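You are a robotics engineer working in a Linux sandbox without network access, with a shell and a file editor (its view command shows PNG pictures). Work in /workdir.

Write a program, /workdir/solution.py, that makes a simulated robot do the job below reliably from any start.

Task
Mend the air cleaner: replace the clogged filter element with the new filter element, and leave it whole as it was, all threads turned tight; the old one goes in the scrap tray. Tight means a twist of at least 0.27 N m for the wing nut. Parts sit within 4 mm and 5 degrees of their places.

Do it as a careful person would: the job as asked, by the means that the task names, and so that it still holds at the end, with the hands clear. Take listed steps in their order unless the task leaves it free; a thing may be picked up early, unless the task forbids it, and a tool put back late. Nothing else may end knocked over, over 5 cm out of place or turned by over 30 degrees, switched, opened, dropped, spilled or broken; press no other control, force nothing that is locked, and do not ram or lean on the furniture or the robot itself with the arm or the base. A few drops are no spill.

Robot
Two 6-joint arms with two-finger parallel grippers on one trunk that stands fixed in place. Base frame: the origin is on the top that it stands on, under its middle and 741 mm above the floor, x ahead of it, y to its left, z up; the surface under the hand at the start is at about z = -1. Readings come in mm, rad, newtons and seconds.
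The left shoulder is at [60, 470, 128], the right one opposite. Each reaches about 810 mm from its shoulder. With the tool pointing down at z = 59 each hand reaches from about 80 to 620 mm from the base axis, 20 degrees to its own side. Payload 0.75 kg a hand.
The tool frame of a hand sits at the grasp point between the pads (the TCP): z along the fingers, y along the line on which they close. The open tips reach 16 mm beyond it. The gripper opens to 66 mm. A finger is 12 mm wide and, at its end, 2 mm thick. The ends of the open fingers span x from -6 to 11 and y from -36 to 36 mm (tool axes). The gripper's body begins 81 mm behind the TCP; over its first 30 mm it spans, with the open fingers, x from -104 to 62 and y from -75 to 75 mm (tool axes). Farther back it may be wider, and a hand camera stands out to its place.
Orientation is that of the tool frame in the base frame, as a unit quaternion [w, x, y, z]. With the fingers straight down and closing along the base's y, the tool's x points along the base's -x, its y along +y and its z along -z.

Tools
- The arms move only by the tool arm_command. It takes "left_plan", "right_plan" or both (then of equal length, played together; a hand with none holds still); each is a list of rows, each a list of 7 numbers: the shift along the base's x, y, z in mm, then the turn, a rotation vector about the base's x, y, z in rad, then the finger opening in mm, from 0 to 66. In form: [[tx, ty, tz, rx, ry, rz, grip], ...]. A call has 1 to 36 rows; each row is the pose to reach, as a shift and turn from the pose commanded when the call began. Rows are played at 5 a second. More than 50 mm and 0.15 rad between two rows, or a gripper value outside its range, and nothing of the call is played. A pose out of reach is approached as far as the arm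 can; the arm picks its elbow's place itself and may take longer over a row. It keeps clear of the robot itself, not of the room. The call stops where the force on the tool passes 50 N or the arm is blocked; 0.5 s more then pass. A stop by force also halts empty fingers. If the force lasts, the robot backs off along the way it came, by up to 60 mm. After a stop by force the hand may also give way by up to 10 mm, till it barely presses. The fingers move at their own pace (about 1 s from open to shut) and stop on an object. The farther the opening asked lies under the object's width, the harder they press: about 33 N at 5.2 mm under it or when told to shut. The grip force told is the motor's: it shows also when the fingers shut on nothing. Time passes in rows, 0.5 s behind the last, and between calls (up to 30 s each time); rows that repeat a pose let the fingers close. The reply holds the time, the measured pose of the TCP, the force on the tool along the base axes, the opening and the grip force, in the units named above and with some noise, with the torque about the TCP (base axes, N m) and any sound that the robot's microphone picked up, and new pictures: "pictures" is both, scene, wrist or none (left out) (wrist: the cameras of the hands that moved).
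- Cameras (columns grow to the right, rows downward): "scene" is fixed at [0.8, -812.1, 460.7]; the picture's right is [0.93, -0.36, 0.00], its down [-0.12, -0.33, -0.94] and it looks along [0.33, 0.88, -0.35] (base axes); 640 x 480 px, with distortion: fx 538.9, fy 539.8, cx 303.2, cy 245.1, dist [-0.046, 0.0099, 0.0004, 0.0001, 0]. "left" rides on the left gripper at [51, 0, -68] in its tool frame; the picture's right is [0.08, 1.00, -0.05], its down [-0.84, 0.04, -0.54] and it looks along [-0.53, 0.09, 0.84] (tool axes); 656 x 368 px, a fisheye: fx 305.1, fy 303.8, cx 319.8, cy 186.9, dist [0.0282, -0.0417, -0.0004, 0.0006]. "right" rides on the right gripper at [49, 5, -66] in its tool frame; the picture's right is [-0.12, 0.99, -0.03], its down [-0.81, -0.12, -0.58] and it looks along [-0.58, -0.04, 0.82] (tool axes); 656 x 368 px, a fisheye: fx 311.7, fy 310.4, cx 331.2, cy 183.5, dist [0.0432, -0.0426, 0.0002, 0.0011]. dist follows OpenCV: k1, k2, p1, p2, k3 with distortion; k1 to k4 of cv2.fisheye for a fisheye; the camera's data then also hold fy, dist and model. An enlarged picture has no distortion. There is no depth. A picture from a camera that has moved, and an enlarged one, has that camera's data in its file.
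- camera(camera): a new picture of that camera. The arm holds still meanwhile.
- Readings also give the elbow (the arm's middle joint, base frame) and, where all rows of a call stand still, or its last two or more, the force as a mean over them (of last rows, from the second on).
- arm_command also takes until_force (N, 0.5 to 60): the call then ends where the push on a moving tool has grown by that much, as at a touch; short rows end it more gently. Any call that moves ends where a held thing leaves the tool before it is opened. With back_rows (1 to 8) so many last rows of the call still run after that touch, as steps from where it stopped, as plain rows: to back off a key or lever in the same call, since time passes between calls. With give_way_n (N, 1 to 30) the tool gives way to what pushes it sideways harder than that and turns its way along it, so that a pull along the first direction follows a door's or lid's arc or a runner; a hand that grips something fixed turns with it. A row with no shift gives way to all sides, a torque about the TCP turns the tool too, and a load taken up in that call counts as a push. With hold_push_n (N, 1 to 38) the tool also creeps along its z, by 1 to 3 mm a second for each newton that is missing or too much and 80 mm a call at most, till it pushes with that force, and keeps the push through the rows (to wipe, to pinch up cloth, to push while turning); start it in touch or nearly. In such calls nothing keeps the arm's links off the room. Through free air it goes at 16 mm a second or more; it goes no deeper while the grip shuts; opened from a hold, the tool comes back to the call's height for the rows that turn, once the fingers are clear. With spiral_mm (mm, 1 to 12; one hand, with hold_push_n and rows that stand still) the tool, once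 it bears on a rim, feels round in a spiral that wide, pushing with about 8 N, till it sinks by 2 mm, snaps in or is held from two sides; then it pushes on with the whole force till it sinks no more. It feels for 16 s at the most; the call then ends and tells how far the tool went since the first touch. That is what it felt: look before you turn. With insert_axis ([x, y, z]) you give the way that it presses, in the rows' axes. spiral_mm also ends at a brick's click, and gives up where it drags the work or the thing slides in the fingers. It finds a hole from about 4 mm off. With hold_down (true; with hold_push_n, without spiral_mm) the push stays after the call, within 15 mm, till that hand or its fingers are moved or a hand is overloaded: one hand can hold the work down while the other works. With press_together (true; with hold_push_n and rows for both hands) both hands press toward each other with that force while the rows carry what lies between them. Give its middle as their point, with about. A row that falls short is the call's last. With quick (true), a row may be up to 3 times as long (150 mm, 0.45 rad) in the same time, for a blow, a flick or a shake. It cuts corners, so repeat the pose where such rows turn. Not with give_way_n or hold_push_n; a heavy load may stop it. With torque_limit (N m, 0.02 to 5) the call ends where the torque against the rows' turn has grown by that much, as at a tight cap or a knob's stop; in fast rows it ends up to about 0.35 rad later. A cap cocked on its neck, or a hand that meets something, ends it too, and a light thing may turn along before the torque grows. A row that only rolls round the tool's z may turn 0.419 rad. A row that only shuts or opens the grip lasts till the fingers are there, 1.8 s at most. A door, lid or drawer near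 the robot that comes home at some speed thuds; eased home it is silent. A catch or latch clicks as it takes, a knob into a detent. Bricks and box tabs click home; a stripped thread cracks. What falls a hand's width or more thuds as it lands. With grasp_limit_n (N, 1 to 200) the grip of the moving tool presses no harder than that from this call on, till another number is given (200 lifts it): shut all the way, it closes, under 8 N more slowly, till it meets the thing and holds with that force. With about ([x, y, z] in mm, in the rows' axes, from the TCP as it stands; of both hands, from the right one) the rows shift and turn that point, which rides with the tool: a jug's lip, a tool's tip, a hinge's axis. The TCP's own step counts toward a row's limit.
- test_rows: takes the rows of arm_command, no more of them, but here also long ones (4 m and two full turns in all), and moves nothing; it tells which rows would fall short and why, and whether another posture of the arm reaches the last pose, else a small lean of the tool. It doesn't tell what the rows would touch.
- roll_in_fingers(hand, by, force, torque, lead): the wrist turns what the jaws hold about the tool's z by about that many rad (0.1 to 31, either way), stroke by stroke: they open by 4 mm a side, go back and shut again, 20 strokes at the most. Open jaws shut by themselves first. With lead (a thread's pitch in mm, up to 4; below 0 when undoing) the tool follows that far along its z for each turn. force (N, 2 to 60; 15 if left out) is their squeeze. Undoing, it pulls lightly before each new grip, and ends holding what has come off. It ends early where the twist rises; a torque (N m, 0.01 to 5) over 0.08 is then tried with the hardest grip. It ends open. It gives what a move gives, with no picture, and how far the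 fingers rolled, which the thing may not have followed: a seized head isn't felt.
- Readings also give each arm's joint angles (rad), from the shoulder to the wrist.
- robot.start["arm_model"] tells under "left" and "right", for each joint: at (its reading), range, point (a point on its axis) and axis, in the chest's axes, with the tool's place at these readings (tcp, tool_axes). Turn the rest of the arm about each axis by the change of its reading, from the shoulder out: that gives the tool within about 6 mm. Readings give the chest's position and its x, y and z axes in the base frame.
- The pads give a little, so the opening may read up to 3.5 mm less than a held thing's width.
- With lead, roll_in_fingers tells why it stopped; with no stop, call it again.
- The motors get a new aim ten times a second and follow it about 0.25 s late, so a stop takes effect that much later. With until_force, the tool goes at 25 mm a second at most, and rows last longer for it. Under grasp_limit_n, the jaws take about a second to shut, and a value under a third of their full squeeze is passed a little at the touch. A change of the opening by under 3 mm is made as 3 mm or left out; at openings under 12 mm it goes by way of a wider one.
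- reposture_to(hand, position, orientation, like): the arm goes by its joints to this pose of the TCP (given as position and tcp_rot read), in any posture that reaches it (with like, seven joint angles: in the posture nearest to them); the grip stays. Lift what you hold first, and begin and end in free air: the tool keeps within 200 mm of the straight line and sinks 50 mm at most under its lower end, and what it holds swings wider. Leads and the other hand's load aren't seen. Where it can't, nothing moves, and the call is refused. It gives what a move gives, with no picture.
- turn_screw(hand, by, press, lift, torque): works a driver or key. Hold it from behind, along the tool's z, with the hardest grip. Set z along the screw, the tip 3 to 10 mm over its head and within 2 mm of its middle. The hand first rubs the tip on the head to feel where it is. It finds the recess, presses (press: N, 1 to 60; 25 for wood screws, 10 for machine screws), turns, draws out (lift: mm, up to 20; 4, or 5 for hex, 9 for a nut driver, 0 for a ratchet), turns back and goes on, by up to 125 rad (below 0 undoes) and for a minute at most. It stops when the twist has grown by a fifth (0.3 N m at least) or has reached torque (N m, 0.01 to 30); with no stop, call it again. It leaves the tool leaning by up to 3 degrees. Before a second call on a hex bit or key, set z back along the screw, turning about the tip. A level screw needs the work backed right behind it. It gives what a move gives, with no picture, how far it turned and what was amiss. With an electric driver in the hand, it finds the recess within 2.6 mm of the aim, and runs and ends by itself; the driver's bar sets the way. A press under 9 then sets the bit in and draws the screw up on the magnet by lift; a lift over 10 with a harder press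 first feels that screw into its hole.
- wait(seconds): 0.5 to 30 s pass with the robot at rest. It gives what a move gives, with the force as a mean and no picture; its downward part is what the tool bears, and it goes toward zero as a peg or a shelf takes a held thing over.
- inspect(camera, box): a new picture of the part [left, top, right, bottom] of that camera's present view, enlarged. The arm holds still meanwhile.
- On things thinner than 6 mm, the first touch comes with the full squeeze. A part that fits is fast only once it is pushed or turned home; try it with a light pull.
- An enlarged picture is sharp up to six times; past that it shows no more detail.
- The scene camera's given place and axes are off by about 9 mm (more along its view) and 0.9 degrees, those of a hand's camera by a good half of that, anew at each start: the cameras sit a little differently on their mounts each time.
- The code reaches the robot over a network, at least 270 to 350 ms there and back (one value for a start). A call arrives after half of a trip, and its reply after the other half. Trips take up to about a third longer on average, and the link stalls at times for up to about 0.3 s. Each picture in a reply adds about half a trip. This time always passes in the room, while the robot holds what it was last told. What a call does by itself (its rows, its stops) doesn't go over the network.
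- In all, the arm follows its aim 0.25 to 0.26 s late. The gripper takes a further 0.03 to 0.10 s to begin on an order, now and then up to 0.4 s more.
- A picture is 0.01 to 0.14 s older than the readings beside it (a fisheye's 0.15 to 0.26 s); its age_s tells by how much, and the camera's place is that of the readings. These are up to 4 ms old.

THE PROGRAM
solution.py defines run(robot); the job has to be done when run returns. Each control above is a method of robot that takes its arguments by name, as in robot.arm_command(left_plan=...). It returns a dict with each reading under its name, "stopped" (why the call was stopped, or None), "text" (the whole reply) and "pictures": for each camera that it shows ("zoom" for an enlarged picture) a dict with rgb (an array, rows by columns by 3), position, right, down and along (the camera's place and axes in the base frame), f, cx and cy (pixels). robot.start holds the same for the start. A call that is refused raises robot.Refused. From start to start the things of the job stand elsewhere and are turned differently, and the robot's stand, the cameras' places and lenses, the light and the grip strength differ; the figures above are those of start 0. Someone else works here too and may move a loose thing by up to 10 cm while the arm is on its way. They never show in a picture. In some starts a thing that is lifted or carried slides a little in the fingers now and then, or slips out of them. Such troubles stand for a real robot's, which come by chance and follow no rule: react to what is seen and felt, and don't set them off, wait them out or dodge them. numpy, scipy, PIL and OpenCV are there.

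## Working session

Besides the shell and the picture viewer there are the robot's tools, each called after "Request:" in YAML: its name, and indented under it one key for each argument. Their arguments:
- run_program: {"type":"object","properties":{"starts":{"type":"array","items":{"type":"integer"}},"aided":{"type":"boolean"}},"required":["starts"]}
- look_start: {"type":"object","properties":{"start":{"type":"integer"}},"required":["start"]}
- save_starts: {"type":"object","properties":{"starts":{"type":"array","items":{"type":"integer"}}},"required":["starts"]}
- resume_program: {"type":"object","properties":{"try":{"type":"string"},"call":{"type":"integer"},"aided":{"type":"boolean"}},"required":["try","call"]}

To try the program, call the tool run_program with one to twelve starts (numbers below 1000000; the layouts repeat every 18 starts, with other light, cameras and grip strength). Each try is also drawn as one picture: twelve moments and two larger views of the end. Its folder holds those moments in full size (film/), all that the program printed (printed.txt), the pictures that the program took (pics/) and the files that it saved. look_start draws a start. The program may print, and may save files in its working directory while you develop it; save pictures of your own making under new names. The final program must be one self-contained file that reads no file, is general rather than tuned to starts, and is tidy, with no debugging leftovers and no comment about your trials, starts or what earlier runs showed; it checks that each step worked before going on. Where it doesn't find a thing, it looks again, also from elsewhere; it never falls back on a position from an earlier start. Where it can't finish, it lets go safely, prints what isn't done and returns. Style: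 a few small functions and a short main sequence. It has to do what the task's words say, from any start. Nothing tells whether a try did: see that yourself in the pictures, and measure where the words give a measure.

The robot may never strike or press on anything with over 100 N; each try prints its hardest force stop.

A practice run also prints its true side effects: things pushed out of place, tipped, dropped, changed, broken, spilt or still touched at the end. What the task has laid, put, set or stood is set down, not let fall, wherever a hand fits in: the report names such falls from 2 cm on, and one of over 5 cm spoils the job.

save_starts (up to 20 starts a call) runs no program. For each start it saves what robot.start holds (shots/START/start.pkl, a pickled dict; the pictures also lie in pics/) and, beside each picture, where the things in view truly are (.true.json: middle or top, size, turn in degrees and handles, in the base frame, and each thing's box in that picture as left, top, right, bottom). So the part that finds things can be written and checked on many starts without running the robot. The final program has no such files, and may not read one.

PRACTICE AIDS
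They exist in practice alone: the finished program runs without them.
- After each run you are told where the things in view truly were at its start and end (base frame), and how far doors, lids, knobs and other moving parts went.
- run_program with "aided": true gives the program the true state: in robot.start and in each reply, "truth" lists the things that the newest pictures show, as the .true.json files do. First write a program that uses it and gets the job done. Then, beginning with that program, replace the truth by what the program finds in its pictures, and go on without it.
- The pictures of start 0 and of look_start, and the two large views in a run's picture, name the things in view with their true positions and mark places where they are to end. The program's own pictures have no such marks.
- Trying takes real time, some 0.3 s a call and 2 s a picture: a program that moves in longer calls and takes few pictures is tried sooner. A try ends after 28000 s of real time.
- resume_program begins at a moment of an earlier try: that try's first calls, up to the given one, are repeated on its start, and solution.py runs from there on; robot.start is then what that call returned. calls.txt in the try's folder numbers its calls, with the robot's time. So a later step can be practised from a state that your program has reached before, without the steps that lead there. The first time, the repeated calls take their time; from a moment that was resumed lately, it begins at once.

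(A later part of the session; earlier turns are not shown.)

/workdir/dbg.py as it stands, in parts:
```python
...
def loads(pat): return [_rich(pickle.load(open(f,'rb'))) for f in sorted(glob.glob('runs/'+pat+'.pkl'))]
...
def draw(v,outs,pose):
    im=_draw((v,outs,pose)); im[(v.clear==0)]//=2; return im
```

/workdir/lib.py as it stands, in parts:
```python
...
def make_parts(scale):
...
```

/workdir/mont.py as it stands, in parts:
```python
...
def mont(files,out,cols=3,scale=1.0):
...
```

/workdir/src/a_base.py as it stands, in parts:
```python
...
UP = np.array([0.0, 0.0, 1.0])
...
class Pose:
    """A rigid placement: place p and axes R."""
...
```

```bash
cd /workdir && cat src/e_cell.py src/f_handle.py
```

```text
# ---------------------------------------------------------------- the workplace

class Cell:
    """The robot and what it has learnt about its workplace."""

    def __init__(self, robot):
        self.arms = [Arm(robot, "left"), Arm(robot, "right")]
        self.scale = USUAL_SCALE
        self.top = None  # where the top of the seated lid is
        self.tray = None  # the middle of the tray's rim
        self.parts = ()

    @property
    def table(self):
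        return self.on_axis(TABLE)[2]

    def on_axis(self, height):
        return self.top + UP * height * self.scale

    def nearest_arm(self, *places):
        return min(self.arms, key=lambda arm: max(flat_distance(arm.shoulder, place) for place in places))

    def make_room_for(self, arm):
        park(self.arms[arm is self.arms[0]])


def own_side(arm):
    return np.array([280.0, arm.side * 370, 0])


def park(arm):
    pose = arm.aimed(own_side(arm), 340, 0.25)
    if length(arm.pose.p - pose.p) > 40:
        if arm.pose.p[2] < 230:
            arm.move(arm.eased(arm.pose.raised(240 - arm.pose.p[2])), step=15)
        arm.move(pose)


def overview(arm):
    park(arm)
    return arm.zoom(own_side(arm), 400)


def wide_views(cell):
    """More and more views of the table from high up."""
    views = [overview(arm) for arm in cell.arms]
    yield views
    for x, y, roll in ((330, 100, 0), (230, 150, 1.2), (380, 330, -1.0), (250, 520, 0)):
        for arm in cell.arms:
            cell.make_room_for(arm)
            place = np.array([x, arm.side * y, 0])
            arm.move(arm.eased(arm.aimed(place, 350, 0.3, arm.side * roll)))
            views.append(arm.zoom(place, 400))
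            yield views[-2:]


def spot_cleaner(views, places):
    inside, outside = rings([(32, -14), (44, -14), (55, -15)]), rings([(76, -18), (88, -18)])
    return best_place(views, places, "blue", 0.15, USUAL_SCALE * inside, USUAL_SCALE * outside)


def find_cleaner(cell):
    for views in wide_views(cell):
        cell.top, score = spot_cleaner(views, box([320, 0, 140], (170, 260, 0), 7))
        note("rough", cell.top, score, keep=views)
        if score > 0.4:
            return
    raise Trouble("the air cleaner was not found")


def find_tray(cell):
    for views in wide_views(cell):
        for view in views:
            cell.tray = tray_in([view], cell.table + TRAY_HEIGHT)
            if cell.tray is not None:
                note("tray", cell.tray)
                return
    raise Trouble("the scrap tray was not found")


def sight_cleaner(cell, arm):
    """Views of the closed cleaner from several postures, as (joints, its pose in the camera)."""
    outlines = [circles(CLEANER, "blue", cell.scale), circles(WASHER, "red", cell.scale, count=32)]
    guess, sights = Pose(cell.top), []
    for back, lean, roll, sway in ((170, 0.25, -0.8, 0), (130, 0.1, -2.2, 0.25), (85, 0, -1.6, 0),
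                                   (85, 0, 0.3, 0), (85, 0, 2.2, 0), (150, 0.1, 1.0, -0.25)) * 2:
        lean += arm.least_lean(cell.top, back, 0.75)
        arm.move(arm.aimed(guess.p, back, lean, roll * arm.side, sway), 66)
        view = arm.zoom(guess.p - 25 * UP, 105 if sights else 140)
        guess.p, _ = spot_cleaner([view], box(guess.p, (60, 60, 0), 4))
        fit = fit_outlines([view], outlines, guess, [20, 20, 20, 0.06, 0.06, 1e-3],
                           (50, 35, 24, 16, 10, 6, 4, 3, 2))
        note("sight", arm.name, fit.match, fit.pose.p, show=(view, outlines, fit.pose))
        if fit.match > 0.6:
            guess = fit.pose
            sights.append((arm.joints(view.tool), view.pose.inverse() @ fit.pose))
        if len(sights) == 6:
            return sights
    raise Trouble("the air cleaner could not be measured")


def sight_fingers(arm):
    """The middle of the finger tips in the camera's frame."""
    for attempt in range(3):
        views = []
        for opening in (35, 66):
            arm.set_grip(opening)
            views.insert(0, arm.zoom(arm.pose(TIPS), 50, masked=False))
        fit = fit_fingers(views)
        note("fingers", arm.name, fit.match, show=(views[0], [lines(finger_edges(66), "dark")], fit.pose))
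        if fit.match > 0.6:
            return (views[0].pose.inverse() @ fit.pose)(TIPS)
        arm.move(arm.pose @ Pose(R=rot_z(-0.7 * arm.side)))
    raise Trouble("the fingers could not be measured")


def calibrate(cell):
    """Find the joints' offsets, the cameras' mounts and the cleaner's place and size together."""
    data = []
    for arm in cell.arms:
        cell.make_room_for(arm)
        data.append((arm, sight_cleaner(cell, arm), sight_fingers(arm)))
    spread = np.r_[[0.02, 0.008, 0.012, 0.03, 0.03, 0.03], [4] * 3, [0.006] * 3]

    def misses(x):
        out = []
        for (arm, sights, tips), own in zip(data, x[4:].reshape(2, 12)):
            mount = arm.told_mount.nudged(own[6:])
            out += [own / spread, (mount(tips) - TIPS) / 0.2]
            for q, seen in sights:
                lid = forward(arm.shoulder, q + own[:6]) @ mount @ Pose(seen.p * x[3], seen.R)
                out += [(lid.p - x[:3]) / 0.3, lid.R[:2, 2] / 0.003]
        return np.concatenate(out)

    x = least_squares(misses, np.r_[cell.top, 1, np.zeros(24)], loss="soft_l1", f_scale=2, x_scale="jac").x
    cell.top, cell.scale = x[:3], cell.scale * x[3]
    for (arm, _, _), own in zip(data, x[4:].reshape(2, 12)):
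        arm.offsets, arm.mount_error = own[:6], own[6:]
        note("cal", arm.name, np.degrees(own[:6]), own[6:9], np.degrees(own[9:]))
    note("cleaner", cell.top, "size", cell.scale * 124 / 1.029, "rms", misses(x).std(), keep=[(a.name, a.shoulder, a.told_mount, s, t) for a, s, t in data])



def free_places(cell, arm, parts):
    """For each of the parts, a place on the bare table with room for it and for the hand."""
    x, y = np.mgrid[-100:700:8, -750:750:8]
    places = np.dstack([x, y, np.full(x.shape, cell.table)])
    views = [overview(each) for each in cell.arms]
    blocked = np.all([evidence([view], "clutter", 1, places) >= 0 for view in views], 0)
    low = [(cell.tray, 125)] + [(p.pose.p, p.radius) for p in cell.parts if p not in parts]
    room = np.min([flat_distance(places, middle) - radius for middle, radius in low], 0)
    tall = cv2.morphologyEx((blocked & (room > 25)).astype(np.uint8), cv2.MORPH_OPEN, np.ones((3, 3)))
    fixed = [(cell.top, 80), (np.zeros(3), 60)] + [(each.shoulder, 100) for each in cell.arms]
    headroom = np.min([8 * cv2.distanceTransform(1 - tall, cv2.DIST_L2, 5)]
                      + [flat_distance(places, middle) - radius for middle, radius in fixed], 0)
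    slack_reach = 530 - flat_distance(places, arm.shoulder)
    chosen = []
    for part in parts:
        spare = np.min([headroom - 110, room - max(part.radius + 30, 55), slack_reach], 0)
        merit = np.minimum(spare, 25) - 0.02 * flat_distance(places, cell.top) - 0.02 * x
        chosen.append(places.reshape(-1, 3)[merit.argmax()])
        note("free", part.name, chosen[-1], spare.ravel()[merit.argmax()])
        room = np.minimum(room, flat_distance(places, chosen[-1]) - part.radius)
    note("places", keep=dict(views=views, tall=tall, chosen=chosen))
    return chosen


# ---------------------------------------------------------------- handling

HAND_HULL = np.array([(x, side * y, z) for side in (1, -1) for x, y, z in (
    (4, 22, 16), (4, 45, -30), (62, 75, -81), (-20, 75, -81), (-104, 50, -81), (70, 20, -60))])
ALL_ROUND = np.arange(0, 2 * np.pi, np.pi / 18)


def travel(cell, arm, pose, grip=None):
    """Go to the pose, crossing the table higher than all that stands on it."""
    cell.make_room_for(arm)
    hang = TIP_Z + (arm.load.height + 0.2 * arm.load.radius if arm.load else 10)
    height = cell.on_axis(STUD_TIP)[2] + hang + 15
    way = [end.raised(height - end.p[2]) for end in (arm.pose, pose) if end.p[2] < height - 5]
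    far = flat_distance(arm.pose.p, pose.p) > 25
    for goal in (way if far else []) + [pose]:
        if not arm.move(arm.eased(goal), grip if flat_distance(goal.p, pose.p) < 1 else None, step=22):
            raise Trouble(f"the {arm.name} arm was stopped on its way")


def strain(cell, arm, tool):
    """How awkward a pose of the tool is; over 100 if it is out of reach."""
    q, hull = arm.joints(tool), tool(HAND_HULL)
    stretch = length(tool.p - HAND * tool.R[:, 2] - arm.shoulder)
    cost = 0.3 * q[5] ** 2 + q[3] ** 2 + max(0, stretch - 540) / 15 + 100 * (not arm.reaches(tool, 0.6))
    for top, radius in ((cell.on_axis(-13), 62 * cell.scale), (UP * 400, 55)):
        if flat_distance(tool.p, top) > radius:
            cost += ((radius + 30 - flat_distance(hull, top)) * (hull[:, 2] < top[2] + 20)).clip(0).max() / 5
    return cost


def tool_for(cell, arm, pose, held, yaws=ALL_ROUND):
    """The easiest pose of the tool that has the part at the pose, turned by any of the yaws."""
    return min((pose @ Pose(R=rot_z(yaw)) @ held.inverse() for yaw in yaws), key=lambda tool: strain(cell, arm, tool))


def usual_hold(part, lean=0.0, side=1):
    """The part's pose in the tool frame when it is held with the tool leaning about the closing line."""
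    pads = [0, side * part.grasp_offset, part.grasp_height + 5 * np.sin(lean)]
    return (Pose(pads, rot_y(-lean) @ DOWN) @ Pose(-PADS)).inverse()


def plan_grasp(cell, arm, part, goal):
    """The most upright pose of the tool on the part that also serves at the goal."""
    yaws = (0, np.pi) if isinstance(part, Nut) else ALL_ROUND
    ends = [part.pose] + [Pose(goal)] * (not isinstance(part, Nut))
    rise = 0 if part.grasp_offset else (part.entry - part.seat) * cell.scale
    for lean in np.arange(0, 0.75, 0.05):
        choices = []
        for held in (usual_hold(part, lean, side) for side in (1, -1)):
            tools = [tool_for(cell, arm, end.raised(rise), held, yaws) for end in ends]
            choices.append((sum(strain(cell, arm, tool) for tool in tools), tools[0].raised(-rise)))
        cost, tool = min(choices, key=lambda choice: choice[0])
        if cost < 100:
            note("grasp", part.name, arm.name, "lean", lean, "cost", cost, arm.joints(tool))
            return tool
    raise Trouble(f"the {part.name} is out of reach")


def look_closely(cell, arm, part, place):
    """Measure the part from two sides if it lies about there."""
    aim, views = place + UP * part.height / 2, []
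    back = 130 if part.radius > 30 else 50
    for roll in sorted((-0.8, 0.8), key=lambda roll: abs(roll - arm.q[5])):
        travel(cell, arm, arm.eased(arm.aimed(aim, back, 0, roll), UP * back, 0.7), 66)
        views.append(arm.zoom(aim, 1.25 * part.radius + 24))
    fit = part.measure(views, place)
    note("measured " + part.name, fit.match, fit.pose.p, fit.pose.p - place, np.degrees(fit.pose.tilt), show=(views[0], part.outlines, fit.pose), keep=views[1]); truth(part.name.split()[0])
    if fit.match > 0.45:
        part.pose = fit.pose
    return fit.match > 0.45


def likely_places(cell, part):
    """Places where the part may be, the likeliest first."""
    if part.pose:
        yield part.pose.p
    if part.feature:
        for views in wide_views(cell):
            place, score = part.spot(views, box([280, 0, cell.table], (230, 600, 0), min(8, part.radius / 3)))
            note("spotted " + part.name, place, score, keep=views)
            if score > 0.3:
                yield place


def locate(cell, part, goal):
    """Find the part anew, and give the arm that suits it and the goal best."""
    for place in likely_places(cell, part):
        arm = cell.nearest_arm(place, goal)
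        if look_closely(cell, arm, part, place):
            return arm
    raise Trouble(f"the {part.name} was not found")


def check_hold(arm):
    """See how the part sits in the fingers."""
    part = arm.load
    view = arm.zoom((arm.pose @ arm.held)(UP * part.height * 0.7), 1.2 * part.radius + 14)
    view.pose = view.tool.inverse() @ view.pose
    fit = part.measure_held(view, arm.held)
    note("held " + part.name, fit.match, arm.opening, fit.pose.p, arm.held.step_to(fit.pose) * [1, 1, 1, 57, 57, 57], show=(view, part.outlines, fit.pose), keep=arm.held); truth(part.name.split()[0])
    if fit.match > 0.4:
        arm.held = fit.pose
    part.pose = arm.pose @ arm.held


def close_on(arm, part):
    if not 0.7 * part.width < arm.set_grip(0, grasp_limit_n=200) < 1.2 * part.width + 3:
        note("missed", arm.opening)
        arm.set_grip(max(arm.opening, part.width) + 16)
        raise Trouble(f"the fingers missed the {part.name}")
    arm.load, arm.held = part, arm.pose.inverse() @ part.pose


def take(cell, part, goal):
    """Pick the part up, clear of the stud if it is on it; gives the arm that has it."""
    arm = locate(cell, part, goal)
    tool = plan_grasp(cell, arm, part, goal)
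    travel(cell, arm, tool.raised(30), part.width + 18)
    arm.correct(arm.eased(tool.raised(28)), flat=2.5, height=6)
    arm.settle(tool, step=5, flat=1.0, height=1.5)
    close_on(arm, part)
    on_stud = flat_distance(part.pose.p, cell.top) < 45
    rise = cell.on_axis(STUD_TIP)[2] - part.pose.p[2] + 12 if on_stud else 25
    arm.command([arm.joints(arm.eased(tool.raised(z), arm.held.p)) for z in np.arange(3, rise + 4, 4)], contact=True)
    check_hold(arm)
    return arm


def lower(arm, tool, above, below):
    """Step down towards the pose till something bears the load; gives how high over the pose that is."""
    least = np.inf
    for z in np.arange(above, -below, -2.5):
        goal = arm.eased(tool.raised(z), arm.held.p, 0.42)
        if not arm.move(goal, step=2, contact=True):
            raise Trouble(f"the {arm.load.name} met something on its way down")
        height = arm.pose(arm.held.p)[2] - tool(arm.held.p)[2]
        least = min(least, arm.support)
        if height - z > 6 or (height - z > 2.2 and arm.support > max(least, 3) + 7):
            break
    note("lowered", z, height, arm.support, least)
    return height


def let_go(arm):
    """Ease off, open the fingers and draw them out upwards."""
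    part, arm.load = arm.load, None
    arm.command([arm.q], contact=True)
    arm.set_grip(arm.opening + 13)
    arm.move(arm.eased(arm.pose.raised(part.height + 12)), step=6)


def set_down(cell, arm, place, above=8):
    tool = tool_for(cell, arm, Pose(place), arm.held)
    travel(cell, arm, tool.raised(above + 22))
    check_hold(arm)
    tool = tool_for(cell, arm, Pose(place), arm.held)
    arm.settle(arm.eased(tool.raised(above + 2)), step=8, point=arm.held.p, flat=2.5, height=2)
    height = lower(arm, tool, above, 25)
    if height > 14:
        arm.move(arm.eased(tool.raised(height + 25)), step=8)
        raise Trouble(f"the place for the {arm.load.name} is not free")
    let_go(arm)


def offer(cell, arm, shift, yaws=ALL_ROUND):
    """Bring the load just over where it enters its seat, off by a shift in the tool's axes.

    Gives the tool's pose with the load seated, and how far it is above that.
    """
    part = arm.load
    seat = Pose(cell.on_axis(part.seat))
    clear = (STUD_TIP - part.seat) * cell.scale + 14 + 0.15 * part.radius
    travel(cell, arm, arm.eased(tool_for(cell, arm, seat, arm.held, yaws).raised(clear), arm.held.p))
    check_hold(arm)
    above = (part.entry - part.seat) * cell.scale + 5
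    tool = tool_for(cell, arm, seat.raised(above), arm.held, yaws).raised(-above)
    tool = tool.shifted(tool.R @ [*shift, 0] * [1, 1, 0])
    way = [arm.eased(tool.raised(z), arm.held.p, 0.45) for z in np.linspace(clear, above, int(clear - above) // 5 + 2)]
    arm.move(way[0], step=8)
    arm.command([arm.joints(pose) for pose in way[1:]])
    arm.correct(way[-1], arm.held.p, flat=0.7, height=2, tries=10)
    return tool, above


def is_seated(cell, part, within=3.0, tilt=0.07):
    return length(part.pose.p - cell.on_axis(part.seat)) < within and part.pose.tilt < tilt


SHIFTS = [(0, 0), (0, 0), (2, 0), (-2, 0), (0, 2), (0, -2), (4, 0), (-4, 0)]


def put_on(cell, arm):
    """Lower the load over the stud onto its seat."""
    part = arm.load
    for shift in SHIFTS:
        tool, above = offer(cell, arm, shift)
        lower(arm, tool, above - 2.5, 12)
        check_hold(arm)
        note("put on", part.name, part.pose.p - cell.on_axis(part.seat), np.degrees(part.pose.tilt))
        if is_seated(cell, part, 5.5, 0.2):
            return let_go(arm)
        arm.move(arm.eased(tool.raised(above + 5), arm.held.p), step=4, contact=True)
    raise Trouble(f"the {part.name} would not go onto its seat")


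def put_in_tray(cell, arm):
    """Look past the load at where the tray is now, and set the load down in it."""
    for roll in (0, 0.8, -0.8, 1.6, -1.6):
        pose = arm.aimed(cell.tray, 240, 0.15, roll) @ Pose(arm.held.p * [0, 2, 0])
        travel(cell, arm, pose)
        view = arm.zoom(cell.tray, 240)
        tray = tray_in([view], cell.tray[2])
        note("tray now", tray, show=(view,))
        if tray is not None:
            cell.tray = tray
            return set_down(cell, arm, tray - UP * (TRAY_HEIGHT - 4), TRAY_HEIGHT + 6)
    raise Trouble("the scrap tray was not found")
```

```bash
cd /workdir && cat src/g_nut.py src/y_debug.py src/z_main.py dbg.py mont.py
```

```text
# ---------------------------------------------------------------- the thread

END_ROLL = 2.7
ROUND_WINGS = 56  # opening at which the fingers pass round the wings


def on_nut(cell, arm, foot, roll, held):
    """The tool's pose at that roll with the nut's foot there, leaning as little as will do."""
    lean = arm.least_lean(cell.on_axis(STUD_TIP + 3), 18, 0.45)
    return Pose(foot, arm.aimed(foot, 0, lean, roll).R @ DOWN) @ held.inverse()


def see_nut(cell, arm, nut, span=3.0):
    """Measure the nut's height and turn on the stud; False if it is not there."""
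    place = np.r_[cell.top[:2], nut.pose.p[2]]
    view = arm.zoom(place + UP * 12, 32)
    turns = [rot_z(a) for a in np.arange(0, np.pi, 0.08)]
    (rough, _), = best_poses([view.reduced(2)], nut.outlines, turns, box(place, (0, 0, span), 0.7))
    turns = [rot_z(a) @ rough.R for a in (-0.06, -0.03, 0, 0.03, 0.06)]
    (pose, score), = best_poses([view], nut.outlines, turns, box(rough.p, (0.8, 0.8, 0), 0.4))
    note("nut", score, pose.p - cell.on_axis(8), np.degrees(pose.yaw), show=(view, nut.outlines, pose)); truth("nut")
    if score > 0.25:
        nut.pose = pose
    return score > 0.25


def grip_nut(cell, arm, nut, way, force):
    """Shut the fingers on the hub, with room to roll the given way; gives the foot's place and the roll."""
    roll = wrap(bearing(cell.top - arm.shoulder) - nut.pose.yaw + 1.2 * way, np.pi) - 1.2 * way
    foot = np.r_[cell.top[:2], max(nut.pose.p[2] - 1.5, cell.on_axis(nut.seat)[2] + 0.5)]
    tool = on_nut(cell, arm, foot, roll, usual_hold(nut))
    if arm.pose.p[2] > tool.p[2] + 15:
        arm.move(arm.eased(tool.raised(25)), ROUND_WINGS)
    arm.settle(tool, ROUND_WINGS, step=6, point=PADS, flat=1.3, height=1.6)
    arm.set_grip(0, grasp_limit_n=force)
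    note("gripped", arm.opening, roll)
    return foot, roll


def roll_nut(cell, arm, foot, first, last, held, step=0.125, **options):
    rolls = np.linspace(first, last, int(abs(last - first) / step) + 2)[1:]
    return arm.command([arm.joints(on_nut(cell, arm, foot, roll, held)) for roll in rolls], contact=True, **options)


def comes_off(cell, arm, nut):
    """Try the nut with a light pull; if it holds, the hand goes back."""
    start, was = arm.pose, nut.pose.p[2]
    for rise in (3, 5.5, 8, 11):
        arm.move(arm.eased(start.raised(rise), PADS, 0.4), step=2, contact=True)
        risen = arm.pose.p[2] - start.p[2]
        if risen > 4.5 or (rise - risen > 2.5 and arm.support < -14):
            break
    note("pull", rise, risen, arm.support)
    if risen > 2.5 and see_nut(cell, arm, nut, 12) and nut.pose.p[2] > max(was, cell.on_axis(THREAD_START)[2]) + 2:
        return True
    arm.move(start, step=3, contact=True)
    return False


def hover_over_nut(cell, arm, nut):
    for roll in (0, 1, -1):
        travel(cell, arm, on_nut(cell, arm, cell.on_axis(nut.seat), roll, usual_hold(nut)).raised(32), ROUND_WINGS)
        if see_nut(cell, arm, nut, 6):
            return
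    raise Trouble("the wing nut is not on its stud")


def undo_nut(cell, nut):
    """Turn the nut off, half a turn a stroke; gives the arm that then holds it."""
    arm = cell.nearest_arm(cell.top)
    hover_over_nut(cell, arm, nut)
    for _ in range(24):
        foot, roll = grip_nut(cell, arm, nut, -1, 200)
        if arm.opening < 1.4 * nut.width:
            roll_nut(cell, arm, foot, roll, -END_ROLL, usual_hold(nut))
            if comes_off(cell, arm, nut):
                close_on(arm, nut)
                arm.move(arm.eased(arm.pose.raised(20)), step=5)
                check_hold(arm)
                return arm
        arm.set_grip(ROUND_WINGS)
        if not see_nut(cell, arm, nut):
            hover_over_nut(cell, arm, nut)
    raise Trouble("the wing nut would not come off")


def start_nut(cell, arm):
    """Set the held nut on the stud and turn it till a pull shows that the thread has caught."""
    nut = arm.load
    for shift in SHIFTS:
        arm.held = arm.held @ Pose(R=rot_z(np.pi * (arm.held.R[0, 0] > 0)))
        tool, above = offer(cell, arm, shift, [bearing(cell.top - arm.shoulder) + END_ROLL - 0.3])
        lower(arm, tool, above - 2.5, 2)
        foot = np.r_[tool(arm.held.p)[:2], nut.pose.p[2] - 2]
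        roll_nut(cell, arm, foot, 0.3 - END_ROLL, END_ROLL - 0.3, arm.held)
        check_hold(arm)
        if not comes_off(cell, arm, nut):
            arm.load = None
            return arm.set_grip(ROUND_WINGS)
    raise Trouble("the wing nut would not catch its thread")


def tighten_nut(cell, nut):
    arm = cell.nearest_arm(cell.top)
    for _ in range(24):
        if not see_nut(cell, arm, nut):
            hover_over_nut(cell, arm, nut)
        foot, roll = grip_nut(cell, arm, nut, 1, 200)
        if not roll_nut(cell, arm, foot, roll, END_ROLL, usual_hold(nut), 0.07, torque_limit=0.12):
            note("snug", arm.twist, arm.q[5]); checkpoint(cell, "snug"); see_nut(cell, arm, nut)
            return
        note("stroke", arm.twist)
        arm.set_grip(ROUND_WINGS)

# DEBUG
import pickle as _pk, time as _tm, os as _os
np.set_printoptions(precision=2, suppress=True, linewidth=200)
_N = [0, 0, 0.0, {}]
def _log(*a, **k):
    with open('log.txt', 'a') as f: print(*a, file=f)
def _fmt(a): return round(float(a), 2) if isinstance(a, (float, np.floating)) else a
def _plain(o):
    if isinstance(o, Pose): return ('Pose', o.p, o.R)
    if isinstance(o, View): return ('View', {k: _plain(v) for k, v in o.__dict__.items() if k not in ('features', 'rgb', 'clear')}, cv2.imencode('.jpg', o.rgb, [1, 97, cv2.IMWRITE_JPEG_SAMPLING_FACTOR, cv2.IMWRITE_JPEG_SAMPLING_FACTOR_444])[1], cv2.imencode('.png', o.clear)[1])
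    if isinstance(o, (list, tuple)): return [_plain(v) for v in o]
    if isinstance(o, dict): return {k: _plain(v) for k, v in o.items()}
    return o
def _rich(o):
    if isinstance(o, tuple) and o[0] == 'Pose': return Pose(o[1], o[2])
    if isinstance(o, tuple) and o[0] == 'View':
        v = View.__new__(View); v.__dict__.update(_rich(o[1])); v.features = {}; v.rgb = cv2.imdecode(o[2], 1); v.clear = cv2.imdecode(o[3], 0) if len(o) > 3 else np.pad(np.ones(v.size[::-1] - 6, np.uint8), 3); return v
    if isinstance(o, list): return [_rich(v) for v in o]
    if isinstance(o, dict): return {k: _rich(v) for k, v in o.items()}
    return o
def _draw(show):
    v = show[0]; im = cv2.convertScaleAbs(v.rgb[..., ::-1], alpha=1.3)
    for outs, pose in zip(show[1::2], show[2::2]):
        for o in outs:
            for u in o.seen(v, pose)[1]: cv2.circle(im, tuple(int(a) for a in u.round()), 1, (0, 255, 0), -1)
    return im
def note(*a, show=None, keep=None):
    _N[0] += 1
    _log(f'#{_N[0]} c{_N[1]} t{_N[2]:.0f}', *map(_fmt, a), flush=True)
    _os.makedirs('dbg', exist_ok=True); name = f'dbg/{_N[0]:03d}_' + str(a[0]).replace(' ', '_')
    if show:
        cv2.imwrite(name + '.jpg', _draw(show))
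        keep = dict(view=show[0], poses=list(show[2::2]), keep=keep)
    if keep is not None: _pk.dump(_plain(dict(data=keep, truth=_N[3], cell={k: v for k, v in _C[0].__dict__.items() if k in ('top', 'scale')})), open(name + '.pkl', 'wb'))
_C = [None]
class Spy:
    def __init__(s, r):
        s.r = r; s.start = r.start; s.Refused = r.Refused
        for t in r.start.get('truth') or []: _N[3][t['name']] = t
    def __getattr__(s, n):
        def f(**k):
            r = getattr(s.r, n)(**k); _N[1] += 1; _N[2] = r.get('time', _N[2])
            for t in r.get('truth') or []: _N[3][t['name']] = t
            if n not in ('camera', 'inspect'):
                odd = [l for l in r['text'].split('\n') if not l.startswith(('time', 'left_', 'right_', 'chest', 'left joints', 'right joints'))]
                if odd or r['stopped']: _log(f'  ! c{_N[1]} t{_N[2]:.0f}', r['stopped'], odd, flush=True)
            return r
        return f
def truth(*names):
    for n, t in _N[3].items():
        if any(w in n for w in names): _log('   truth', n, t.get('centre'), 'yaw', t['yaw'], 'tilt', t.get('tilt'), t.get('foot_top_z'))
def checkpoint(cell, name):
    arms = [{k: (cell.parts.index(v) if k == 'load' and v else v) for k, v in a.__dict__.items() if k not in ('robot', 'reply')} for a in cell.arms]
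    _pk.dump(_plain(dict(cell={k: v for k, v in cell.__dict__.items() if k not in ('arms', 'parts')}, parts=[p.pose for p in cell.parts], arms=arms, n=_N)), open(f'ck_{name}.pkl', 'wb'))
    _log('CHECKPOINT', name, 'call', _N[1])
def restore(robot, path):
    d = _rich(_pk.load(open(path, 'rb'))); cell = Cell.__new__(Cell); cell.__dict__.update(d['cell']); cell.arms = []; _N[:] = d['n']
    cell.parts = make_parts(cell.scale)
    for p, q in zip(cell.parts, d['parts']): p.pose = q
    for a in d['arms']:
        arm = Arm.__new__(Arm); arm.__dict__.update(a); arm.robot = robot; arm.reply = robot.start; cell.arms.append(arm)
        if arm.load is not None: arm.load = cell.parts[arm.load]
    _C[0] = cell
    return cell


def run(robot):
    cell = _C[0] = Cell(Spy(robot))
    find_cleaner(cell)
    calibrate(cell)
    cell.parts = nut, washer, lid, old, new = make_parts(cell.scale)
    for part in (nut, washer, lid, old):
        part.pose = Pose(cell.on_axis(part.seat))
    find_tray(cell)
    locate(cell, new, cell.top); checkpoint(cell, "cal")
    arm = undo_nut(cell, nut); checkpoint(cell, "off")
    spots = free_places(cell, arm, [lid, washer, nut])
    set_down(cell, arm, spots[2])
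    for part, spot in ((washer, spots[1]), (lid, spots[0])):
        set_down(cell, take(cell, part, spot), spot); checkpoint(cell, "parked_" + part.name[:3])
    put_in_tray(cell, take(cell, old, cell.tray)); checkpoint(cell, "scrapped")
    for part in (new, lid, washer):
        put_on(cell, take(cell, part, cell.on_axis(part.seat))); locate(cell, part, cell.top); checkpoint(cell, "on_" + part.name[:3])
    start_nut(cell, take(cell, nut, cell.top)); checkpoint(cell, "started")
    tighten_nut(cell, nut)
from lib import *
from lib import _rich, _draw
import pickle, mont, glob, time
def loads(pat): return [_rich(pickle.load(open(f,'rb'))) for f in sorted(glob.glob('runs/'+pat+'.pkl'))]
def mask(v):
    for side in (1,-1): v.hide(v.tool((FINGER+[0,v.opening/2,0])*[1,side,1]))
    return v
def draw(v,outs,pose):
    im=_draw((v,outs,pose)); im[(v.clear==0)]//=2; return im
import sys,cv2,numpy as np
def mont(files,out,cols=3,scale=1.0):
    ims=[]
    for f in files:
        im=cv2.imread(f) if isinstance(f,str) else f
        if scale!=1: im=cv2.resize(im,None,fx=scale,fy=scale,interpolation=cv2.INTER_AREA if scale<1 else cv2.INTER_CUBIC)
        else: im=im.copy()
        if isinstance(f,str):
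            p=f.split('/'); t=(p[-3]+' ' if len(p)>2 else '')+p[-1][:-4]
            cv2.putText(im,t,(3,12),0,0.4,(0,0,0),3);cv2.putText(im,t,(3,12),0,0.4,(0,255,255),1)
        ims.append(im)
    h=max(i.shape[0] for i in ims);w=max(i.shape[1] for i in ims)
    rows=(len(ims)+cols-1)//cols
    m=np.zeros((rows*h,cols*w,3),np.uint8)
    for k,i in enumerate(ims): m[k//cols*h:k//cols*h+i.shape[0],k%cols*w:k%cols*w+i.shape[1]]=i
    cv2.imwrite(out,m)
if __name__=='__main__':
    mont(sys.argv[3:],'/tmp/m.jpg',int(sys.argv[1]),float(sys.argv[2]))
```

```bash
cd /workdir && cat runs/014_start16/log.txt | cut -c1-200 | tail -130
```

```text
#10 c24 t43 fingers left 0.98
#11 c27 t50 sight right 0.95 [ 316.36 -143.8   154.34]
#12 c29 t55 sight right 0.92 [ 320.84 -134.15  150.78]
#13 c31 t58 sight right 0.98 [ 317.64 -129.25  154.08]
#14 c33 t62 sight right 0.88 [ 323.95 -137.77  153.96]
#15 c35 t68 sight right 0.87 [ 330.66 -130.47  153.33]
#16 c37 t71 sight right 0.9 [ 330.37 -136.67  165.77]
#17 c41 t75 fingers right 1.0
#18 c41 t75 cal left [ 0.09 -0.33  0.51  1.18 -0.23  1.14] [-1.11  6.02  7.62] [-0.06 -0.46  0.01]
#19 c41 t75 cal right [-1.98 -0.61 -0.04  5.16 -0.29  3.27] [-2.98  2.03  3.02] [-0.14 -0.46  0.03]
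#20 c41 t75 cleaner [ 316.43 -123.14  148.3 ] size 149.01 rms 1.09
#21 c44 t80 tray [353.02 223.55  32.28]
#22 c46 t80 spotted new element [ 216.   -264.      0.28] 0.73
#23 c51 t92 measured new element 0.87 [ 218.05 -263.77   -1.08] [ 2.05  0.23 -1.36] 0.56
   truth new filter element [215.0, -268.0, 19.0] yaw -7.0 tilt 0 [-3.0, 42.0]
CHECKPOINT cal call 51
#24 c54 t97 nut 0.52 [0.  0.  0.7] 77.92
   truth wing nut [313.0, -126.0, 166.0] yaw -101.0 tilt 0 [155.0, 177.0]
#25 c57 t107   corrected 1 [ 0.47 -0.96 -0.97  0.89  1.   -0.33]
#26 c59 t110 gripped 13.8 2.72
#27 c62 t122 pull 3 0.18 -22.1
#28 c65 t124 nut 0.56 [ 0.   0.  -0.7] 178.76
   truth wing nut [313.0, -126.0, 167.0] yaw 178.0 tilt 0 [156.0, 178.0]
#29 c68 t135   corrected 2 [ 0.19 -0.36  1.46  0.77  0.33 -0.24]
#30 c70 t138 gripped 13.9 0.96
#31 c74 t150 pull 8 1.69 -21.3
#32 c77 t152 nut 0.63 [0.4 0.  0.7] 27.5
   truth wing nut [313.0, -126.0, 167.0] yaw 27.0 tilt 0 [157.0, 178.0]
#33 c79 t161   corrected 1 [ 1.15 -0.77  0.18 -0.48 -0.44 -0.06]
#34 c81 t164 gripped 13.8 0.45
#35 c85 t174 pull 8 3.67 -25.3
#36 c86 t174 nut 0.51 [0.  0.4 0.7] 27.5
   truth wing nut [313.0, -126.0, 168.0] yaw -152.0 tilt 0 [157.0, 179.0]
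#37 c89 t177 nut 0.65 [0. 0. 0.] 27.5
   truth wing nut [313.0, -126.0, 168.0] yaw -152.0 tilt 0 [157.0, 179.0]
#38 c97 t192   corrected 7 [ 1.69  0.53  0.82  0.68 -1.32 -0.15]
#39 c100 t196 gripped 13.8 0.45
#40 c104 t207 pull 8 7.49 -22.8
#41 c105 t207 nut 0.54 [0.  0.  1.4] 29.22
   truth wing nut [313.0, -126.0, 169.0] yaw 29.0 tilt 0 [158.0, 179.0]
#42 c108 t211 nut 0.65 [0.4 0.  1.4] 29.22
   truth wing nut [313.0, -126.0, 168.0] yaw 29.0 tilt 0 [158.0, 179.0]
#43 c114 t224   corrected 5 [-0.23 -0.36 -0.2  -0.48  0.32  0.01]
#44 c116 t226 gripped 13.8 0.42
#45 c120 t237 pull 8 4.51 -15.0
#46 c121 t237 nut 0.51 [0.4 0.  2.1] 29.22
   truth wing nut [313.0, -126.0, 169.0] yaw -152.0 tilt 0 [158.0, 180.0]
#47 c124 t240 nut 0.67 [0.4 0.  2.1] 27.5
   truth wing nut [313.0, -126.0, 169.0] yaw -152.0 tilt 0 [158.0, 180.0]
#48 c128 t251   corrected 3 [-0.25 -0.09 -0.68  0.29 -0.72  0.11]
#49 c130 t254 gripped 13.8 0.45
#50 c133 t263 pull 5.5 4.59 -21.0
#51 c134 t263 nut 0.47 [0.4 0.  2.1] 29.22
   truth wing nut [313.0, -126.0, 170.0] yaw 28.0 tilt 0 [159.0, 180.0]
#52 c137 t266 nut 0.67 [0.  0.  2.1] 27.5
   truth wing nut [313.0, -126.0, 170.0] yaw 28.0 tilt 0 [159.0, 180.0]
#53 c141 t277   corrected 3 [-0.69 -0.9   0.01  0.09 -0.95 -0.82]
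#54 c143 t280 gripped 13.8 0.45
#55 c145 t287 pull 3 0.33 -23.4
#56 c148 t290 nut 0.63 [0.4 0.  3.5] 27.5
   truth wing nut [313.0, -126.0, 170.0] yaw -152.0 tilt 0 [159.0, 181.0]
#57 c153 t302   corrected 4 [ 0.8  -0.7  -0.1  -0.23 -0.5   0.03]
#58 c155 t304 gripped 13.8 0.45
#59 c157 t312 pull 3 0.3 -18.7
#60 c160 t315 nut 0.59 [0.8 0.4 4.2] 29.22
   truth wing nut [313.0, -126.0, 171.0] yaw 29.0 tilt 0 [160.0, 181.0]
#61 c163 t324   corrected 2 [ 1.22 -0.73  0.41 -0.98 -0.04 -0.22]
#62 c165 t327 gripped 13.8 0.42
#63 c170 t340 pull 11 6.09 2.4
#64 c171 t340 nut 0.49 [0.8 0.  4.9] 30.37
   truth wing nut [313.0, -126.0, 171.0] yaw -150.0 tilt 0 [160.0, 182.0]
  ! c172 t342 stopped in row 3 (right hand): the held thing left the tool; the commanded pose is now the measured one ['stopped in row 3 (right hand): the held thing left the tool; the commanded pose 
#65 c174 t344 nut 0.61 [0.8 0.  4.2] 24.64
   truth wing nut [313.0, -126.0, 171.0] yaw -156.0 tilt 0 [160.0, 182.0]
#66 c181 t358   corrected 6 [ 1.05  0.79  1.05  1.05 -0.13  0.32]
#67 c183 t361 gripped 13.9 0.5
#68 c187 t373 pull 8 0.28 -16.7
#69 c190 t376 nut 0.66 [0.  0.  4.2] 25.78
   truth wing nut [313.0, -126.0, 172.0] yaw 27.0 tilt 0 [161.0, 183.0]
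#70 c194 t387   corrected 3 [-0.53 -1.29 -1.55 -0.1   0.61 -0.05]
#71 c196 t390 gripped 13.7 0.48
#72 c198 t398 pull 3 9.25 -2.2
#73 c199 t398 nut 0.29 [-0.8 -0.4 16.1] 27.5
   truth wing nut [311.0, -127.0, 182.0] yaw -152.0 tilt 4 [169.0, 194.0]
#74 c202 t402 held wing nut 0.61 13.7 [ 5.65  0.08 19.56] [-1.   -0.25  3.06  0.15  5.02 -0.1 ]
   truth wing nut [308.0, -128.0, 202.0] yaw -153.0 tilt 6 [189.0, 215.0]
CHECKPOINT off call 202
#75 c206 t413 free lid [ 276.   -574.      0.28] 27.5
#76 c206 t413 free sealing washer [ 284.   -390.      0.28] 20.27
#77 c206 t413 free wing nut [  84.   -246.      0.28] 13.03
#78 c206 t413 places
#79 c209 t420 held wing nut 0.43 13.7 [ 5.07  0.   19.17] [-0.59 -0.08 -0.38 -0.09 -2.43 14.21]
   truth wing nut [80.0, -258.0, 40.0] yaw 80.0 tilt 1 [29.0, 51.0]
#80 c214 t428   corrected 4 [ 0.47  0.48  0.72 -0.65  0.25 -0.44]
#81 c221 t439 lowered -7.0 -3.46 24.4 -1.4
#82 c229 t454 measured sealing washer 0.78 [ 316.54 -122.62  148.87] [0.11 0.52 0.57] 1.0
   truth sealing washer [313.0, -125.0, 150.0] yaw -101.0 tilt 0 [146.0, 155.0]
#83 c229 t454 grasp sealing washer right lean 0.0 cost 0.01 [ 0.96  0.28  1.42 -0.07  1.46 -0.01]
#84 c230 t457   corrected 0 [-1.62  1.57  1.99  0.05 -0.25  0.49]
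#85 c234 t463   corrected 3 [-0.19  0.19  0.95 -0.31 -0.18  0.8 ]
#86 c238 t468 held sealing washer 0.83 26.7 [ 2.67  0.04 19.34] [-1.41 -0.28  2.13 -0.34 -4.23  0.01]
   truth sealing washer [312.0, -126.0, 184.0] yaw -100.0 tilt 0 [180.0, 189.0]
#87 c242 t476 held sealing washer 0.76 26.7 [ 2.66  0.07 19.15] [-0.02  0.03 -0.19 -0.17 -0.63  0.  ]
   truth sealing washer [278.0, -391.0, 34.0] yaw -140.0 tilt 4 [28.0, 40.0]
#88 c244 t479   corrected 1 [ 1.86  1.12  1.89 -0.71  0.07 -0.21]
#89 c251 t489 lowered -7.0 -3.48 16.1 0.3
CHECKPOINT parked_sea call 254
#90 c259 t504 measured lid 0.86 [ 316.48 -122.89  118.74] [0.05 0.25 0.12] 0.24
   truth air cleaner lid [313.0, -125.0, 131.0] yaw -101.0 tilt 0 [117.0, 146.0]
#91 c259 t504 grasp lid right lean 0.0 cost 0.02 [ 0.97  0.29  1.46 -0.09  1.41  0.  ]
#92 c261 t508   corrected 1 [-1.46  0.27 -2.61  0.26 -0.11 -0.27]
#93 c263 t511   corrected 1 [-0.66  0.81  0.68  0.72  0.71  0.05]
#94 c267 t518 held lid 0.89 47.7 [ 3.45  0.62 32.48] [-0.25 -0.27  0.7  -0.08 -0.28  0.  ]
   truth air cleaner lid [314.0, -125.0, 189.0] yaw -102.0 tilt 1 [173.0, 204.0]
#95 c271 t528 held lid 0.89 47.5 [ 3.47  0.14 33.87] [ 0.02 -0.48  1.39  1.16 -0.47  0.  ]
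   truth air cleaner lid [273.0, -578.0, 42.0] yaw 180.0 tilt 1 [26.0, 58.0]
#96 c273 t532   corrected 1 [ 1.63  1.    1.07 -0.47  0.15 -0.06]
#97 c279 t539 lowered -4.5 -2.03 11.9 -0.1
CHECKPOINT parked_lid call 282
#98 c288 t560 measured clogged element 0.23 [ 311.93 -115.63   87.65] [-4.5   7.52  5.51] 4.07
   truth clogged filter element [313.0, -126.0, 102.0] yaw -101.0 tilt 0 [80.0, 124.0]
#99 c292 t566 spotted clogged element [ 224.   -200.      0.28] 0.14
#100 c294 t570 spotted clogged element [ 248.   -208.      0.28] 0.12
#101 c297 t576 spotted clogged element [ 352.   -236.      0.28] 0.12
#102 c300 t584 spotted clogged element [ 296.   -144.      0.28] 0.07
#103 c303 t594 spotted clogged element [ 308.   -144.      0.28] -0.03
#104 c306 t602 spotted clogged element [ 308.   -144.      0.28] 0.14
#105 c309 t608 spotted clogged element [ 224.   -144.      0.28] 0.17
#106 c312 t614 spotted clogged element [352.    16.     0.28] 0.17
#107 c315 t619 spotted clogged element [  88.   -456.      0.28] 0.01
```

```bash
cd /workdir && cat runs/014_start5/log.txt | cut -c1-200 | tail -62; ls runs/014_start16 runs/014_start16/dbg | head -120 | tr '\n' ' '
```

```text
#1 c4 t7 rough [ 488. -231.  140.] -0.12
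#2 c6 t10 rough [404.   7. 140.] 0.88
#3 c8 t13 sight left 0.87 [401.05  21.86 143.23]
#4 c10 t18 sight left 0.9 [395.97  20.97 139.03]
#5 c12 t20 sight left 0.93 [400.52  22.32 139.47]
#6 c14 t25 sight left 0.87 [399.92  18.15 140.47]
#7 c16 t30 sight left 0.91 [396.08  20.07 138.72]
#8 c18 t34 sight left 0.92 [401.52  19.93 142.18]
#9 c22 t38 fingers left 0.94
#10 c25 t46 sight right 0.85 [401.4   28.75 133.9 ]
#11 c27 t51 sight right 0.98 [400.83  24.59 131.86]
#12 c29 t54 sight right 0.94 [402.27  24.4  131.39]
#13 c31 t58 sight right 0.94 [399.31  28.9  132.64]
#14 c33 t63 sight right 0.93 [395.38  25.33 130.38]
#15 c35 t67 sight right 0.94 [395.63  27.84 128.45]
#16 c39 t71 fingers right 1.0
#17 c39 t71 cal left [ 0.23 -0.29  0.21  0.18  1.41 -1.62] [2.92 0.81 6.02] [ 0.39 -0.12 -0.08]
#18 c39 t71 cal right [ 0.74 -0.54  0.58 -1.2  -0.55 -1.81] [4.14 0.39 1.08] [ 0.42 -0.28 -0.06]
#19 c39 t71 cleaner [397.52  27.32 133.72] size 140.48 rms 0.6
#20 c42 t77 tray [381.5  381.    26.18]
#21 c44 t77 spotted new element [ 360.   -312.     -5.82] 0.92
#22 c49 t88 measured new element 0.94 [ 360.83 -308.69   -7.66] [ 0.83  3.31 -1.84] 0.31
   truth new filter element [361.0, -309.0, 15.0] yaw -83.0 tilt 0 [-6.0, 36.0]
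CHECKPOINT cal call 49
#23 c53 t98 nut 0.59 [ 0.  -0.4  0. ] 68.75
   truth wing nut [399.0, 26.0, 153.0] yaw -112.0 tilt 0 [143.0, 164.0]
#24 c62 t112   corrected 7 [ 4.98  2.6   1.57 -0.49 -0.42  0.59]
#25 c65 t116 gripped 13.2 1.02
#26 c70 t131 pull 11 -0.09 -10.5
#27 c73 t134 nut 0.57 [-0.8  0.4  0. ] 102.56
   truth wing nut [399.0, 26.0, 154.0] yaw 102.0 tilt 0 [144.0, 164.0]
#28 c81 t150   corrected 7 [-0.1   0.91  3.02  0.91  0.48  0.06]
#29 c84 t153 gripped 25.2 0.43
#30 c86 t155 nut 0.66 [ 0.  -0.4  0.7] 103.71
   truth wing nut [399.0, 26.0, 154.0] yaw 102.0 tilt 0 [144.0, 164.0]
#31 c94 t166   corrected 7 [-1.53  2.64  4.24  0.99  0.89  0.04]
#32 c97 t169 gripped 13.0 0.41
#33 c101 t180 pull 8 3.58 -21.5
#34 c102 t180 nut 0.41 [-0.4  0.4  1.4] 102.56
   truth wing nut [399.0, 26.0, 155.0] yaw -78.0 tilt 0 [144.0, 165.0]
#35 c105 t184 nut 0.59 [-0.4  0.4  1.4] 102.56
   truth wing nut [399.0, 26.0, 155.0] yaw -77.0 tilt 0 [144.0, 165.0]
runs/014_start16: calls.txt ck_cal.pkl ck_off.pkl ck_parked_lid.pkl ck_parked_sea.pkl dbg film film.png log.txt pics printed.txt solution.py  runs/014_start16/dbg: 001_rough.pkl 002_sight.jpg 002_sight.pkl 003_sight.jpg 003_sight.pkl 004_sight.jpg 004_sight.pkl 005_sight.jpg 005_sight.pkl 006_sight.jpg 006_sight.pkl 007_sight.jpg 007_sight.pkl 008_sight.jpg 008_sight.pkl 009_sight.jpg 009_sight.pkl 010_fingers.jpg 010_fingers.pkl 011_sight.jpg 011_sight.pkl 012_sight.jpg 012_sight.pkl 013_sight.jpg 013_sight.pkl 014_sight.jpg 014_sight.pkl 015_sight.jpg 015_sight.pkl 016_sight.jpg 016_sight.pkl 017_fingers.jpg 017_fingers.pkl 020_cleaner.pkl 022_spotted_new_element.pkl 023_measured_new_element.jpg 023_measured_new_element.pkl 024_nut.jpg 024_nut.pkl 028_nut.jpg 028_nut.pkl 032_nut.jpg 032_nut.pkl 036_nut.jpg 036_nut.pkl 037_nut.jpg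 037_nut.pkl 041_nut.jpg 041_nut.pkl 042_nut.jpg 042_nut.pkl 046_nut.jpg 046_nut.pkl 047_nut.jpg 047_nut.pkl 051_nut.jpg 051_nut.pkl 052_nut.jpg 052_nut.pkl 056_nut.jpg 056_nut.pkl 060_nut.jpg 060_nut.pkl 064_nut.jpg 064_nut.pkl 065_nut.jpg 065_nut.pkl 069_nut.jpg 069_nut.pkl 073_nut.jpg 073_nut.pkl 074_held_wing_nut.jpg 074_held_wing_nut.pkl 078_places.pkl 079_held_wing_nut.jpg 079_held_wing_nut.pkl 082_measured_sealing_washer.jpg 082_measured_sealing_washer.pkl 086_held_sealing_washer.jpg 086_held_sealing_washer.pkl 087_held_sealing_washer.jpg 087_held_sealing_washer.pkl 090_measured_lid.jpg 090_measured_lid.pkl 094_held_lid.jpg 094_held_lid.pkl 095_held_lid.jpg 095_held_lid.pkl 098_measured_clogged_element.jpg 098_measured_clogged_element.pkl 099_spotted_clogged_element.pkl 100_spotted_clogged_element.pkl 101_spotted_clogged_element.pkl 102_spotted_clogged_element.pkl 103_spotted_clogged_element.pkl 104_spotted_clogged_element.pkl 105_spotted_clogged_element.pkl 106_spotted_clogged_element.pkl 107_spotted_clogged_element.pkl 
```

View /workdir/start0/pics/000_scene.png

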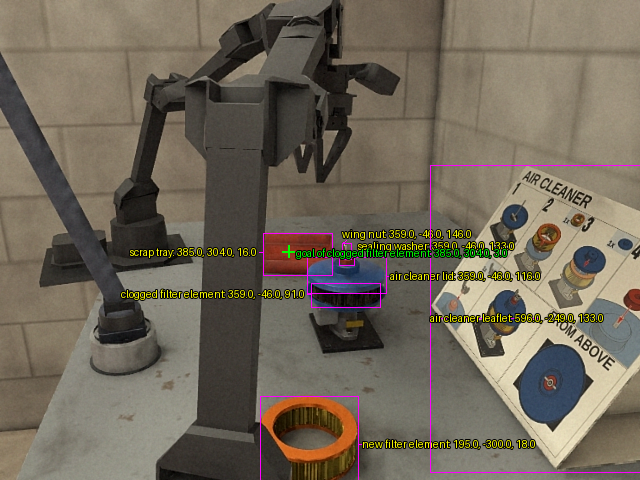

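```bash
cd /workdir && sed -n 52,66p runs/014_start5/calls.txt | cut -c1-400; python3 - <<'E'
import json,glob,numpy as np
for s in range(18):
    t=json.load(open(glob.glob(f'shots/{s}/pics/*scene.true.json')[0]))
    t=t if isinstance(t,list) else t.get('things',t)
    d={x['name']:x for x in t}
    def g(n):
        for k in d:
            if n in k: return np.array(d[k].get('centre') or d[k].get('top'))
        return np.full(3,np.nan)
    c=g('lid'); L=np.hypot(c[0]-60,c[1]-470);R=np.hypot(c[0]-60,c[1]+470)
    print(s,c,round(L),round(R),'tray',g('tray')[:2],'new',g('new')[:2],'leaf',g('leaflet')[:2])
E
```

```text
52 98.4 s arm_command
53 98.7 s inspect
54 101.6 s arm_command
55 103.7 s arm_command
56 104.9 s arm_command
57 106.5 s arm_command
58 107.8 s arm_command
59 109.1 s arm_command
60 110.1 s arm_command
61 111.2 s arm_command
62 112.2 s arm_command
63 113.2 s arm_command
64 114.9 s arm_command
65 115.9 s arm_command
66 123.6 s arm_command
0 [359. -46. 116.] 596 519 tray [385. 304.] new [ 195. -300.] leaf [ 596. -249.]
1 [371. -53. 117.] 608 520 tray [343. 283.] new [ 400. -213.] leaf [ 641. -190.]
2 [340.  51. 128.] 504 591 tray [316. 375.] new [ 267. -240.] leaf [ 564. -210.]
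3 [382.  19. 125.] 554 585 tray [322. 361.] new [ 259. -286.] leaf [nan nan]
4 [338. -73. 131.] 610 485 tray [319. 241.] new [ 282. -337.] leaf [ 595. -200.]
5 [399.  26. 120.] 559 601 tray [387. 379.] new [ 361. -309.] leaf [641. -74.]
6 [351.  28. 112.] 529 577 tray [340. 348.] new [ 313. -379.] leaf [ 616. -149.]
7 [384. -88. 135.] 645 501 tray [372. 229.] new [ 373. -368.] leaf [nan nan]
8 [318.   5. 120.] 532 541 tray [337. 314.] new [ 294. -240.] leaf [ 616. -151.]
9 [359.  12. 134.] 547 567 tray [274. 328.] new [ 359. -443.] leaf [nan nan]
10 [277. -77. 129.] 588 449 tray [214. 250.] new [ 227. -280.] leaf [ 535. -262.]
11 [313.  20. 121.] 516 551 tray [327. 346.] new [ 235. -315.] leaf [ 571. -217.]
12 [ 296. -101.  115.] 618 438 tray [314. 219.] new [ 324. -290.] leaf [ 519. -423.]
13 [271. -44. 123.] 556 475 tray [ 155. -241.] new [291. 294.] leaf [ 500. -346.]
14 [384. -79. 130.] 637 508 tray [363. 249.] new [ 333. -396.] leaf [ 654. -264.]
15 [255. -48. 124.] 553 465 tray [229. 266.] new [ 136. -234.] leaf [ 488. -353.]
16 [ 313. -126.  131.] 647 427 tray [359. 216.] new [ 215. -268.] leaf [ 537. -349.]
17 [328. -98. 126.] 628 458 tray [354. 252.] new [ 138. -307.] leaf [ 501. -402.]
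```

```bash
cd /workdir && ls runs/013_start13/dbg/*.pkl | xargs -n1 basename | tr '\n' ' '; cat > t1.py <<'E'
from dbg import *
d=loads('014_start16/dbg/098*')[0]
vs=[d['data']['view'],d['data']['keep']]
parts=make_parts(d['cell']['scale']); old=parts[3]
p=Pose(d['cell']['top']+UP*old.seat*d['cell']['scale'])
d2=loads('014_start16/dbg/099*')[0]
mont.mont([draw(v,old.outlines,p) for v in vs]+[draw(v,old.outlines,p) for v in d2['data']],'/tmp/m.jpg',2,0.9)
E
python3 t1.py
```

```text
137_nut.pkl 138_nut.pkl 139_nutfar.pkl 140_nutfar.pkl 141_washer_seat.pkl 142_washer_seat.pkl 146_washer_gripped.pkl 147_washer_held.pkl 154_washer_table.pkl 155_washer_table.pkl 156_lid_seat.pkl 157_lid_seat.pkl 165_lid_gripped.pkl 166_lid_held.pkl 175_lid_table.pkl 176_lid_table.pkl 177_clogged_seat.pkl 178_clogged_seat.pkl 181_clogged_gripped.pkl 182_clogged_held.pkl 189_clogged_table.pkl 190_clogged_table.pkl 191_new.pkl 192_new.pkl 193_pan.pkl 194_pan.pkl 195_stud.pkl 196_stud.pkl 197_tray.pkl 198_tray.pkl 
```

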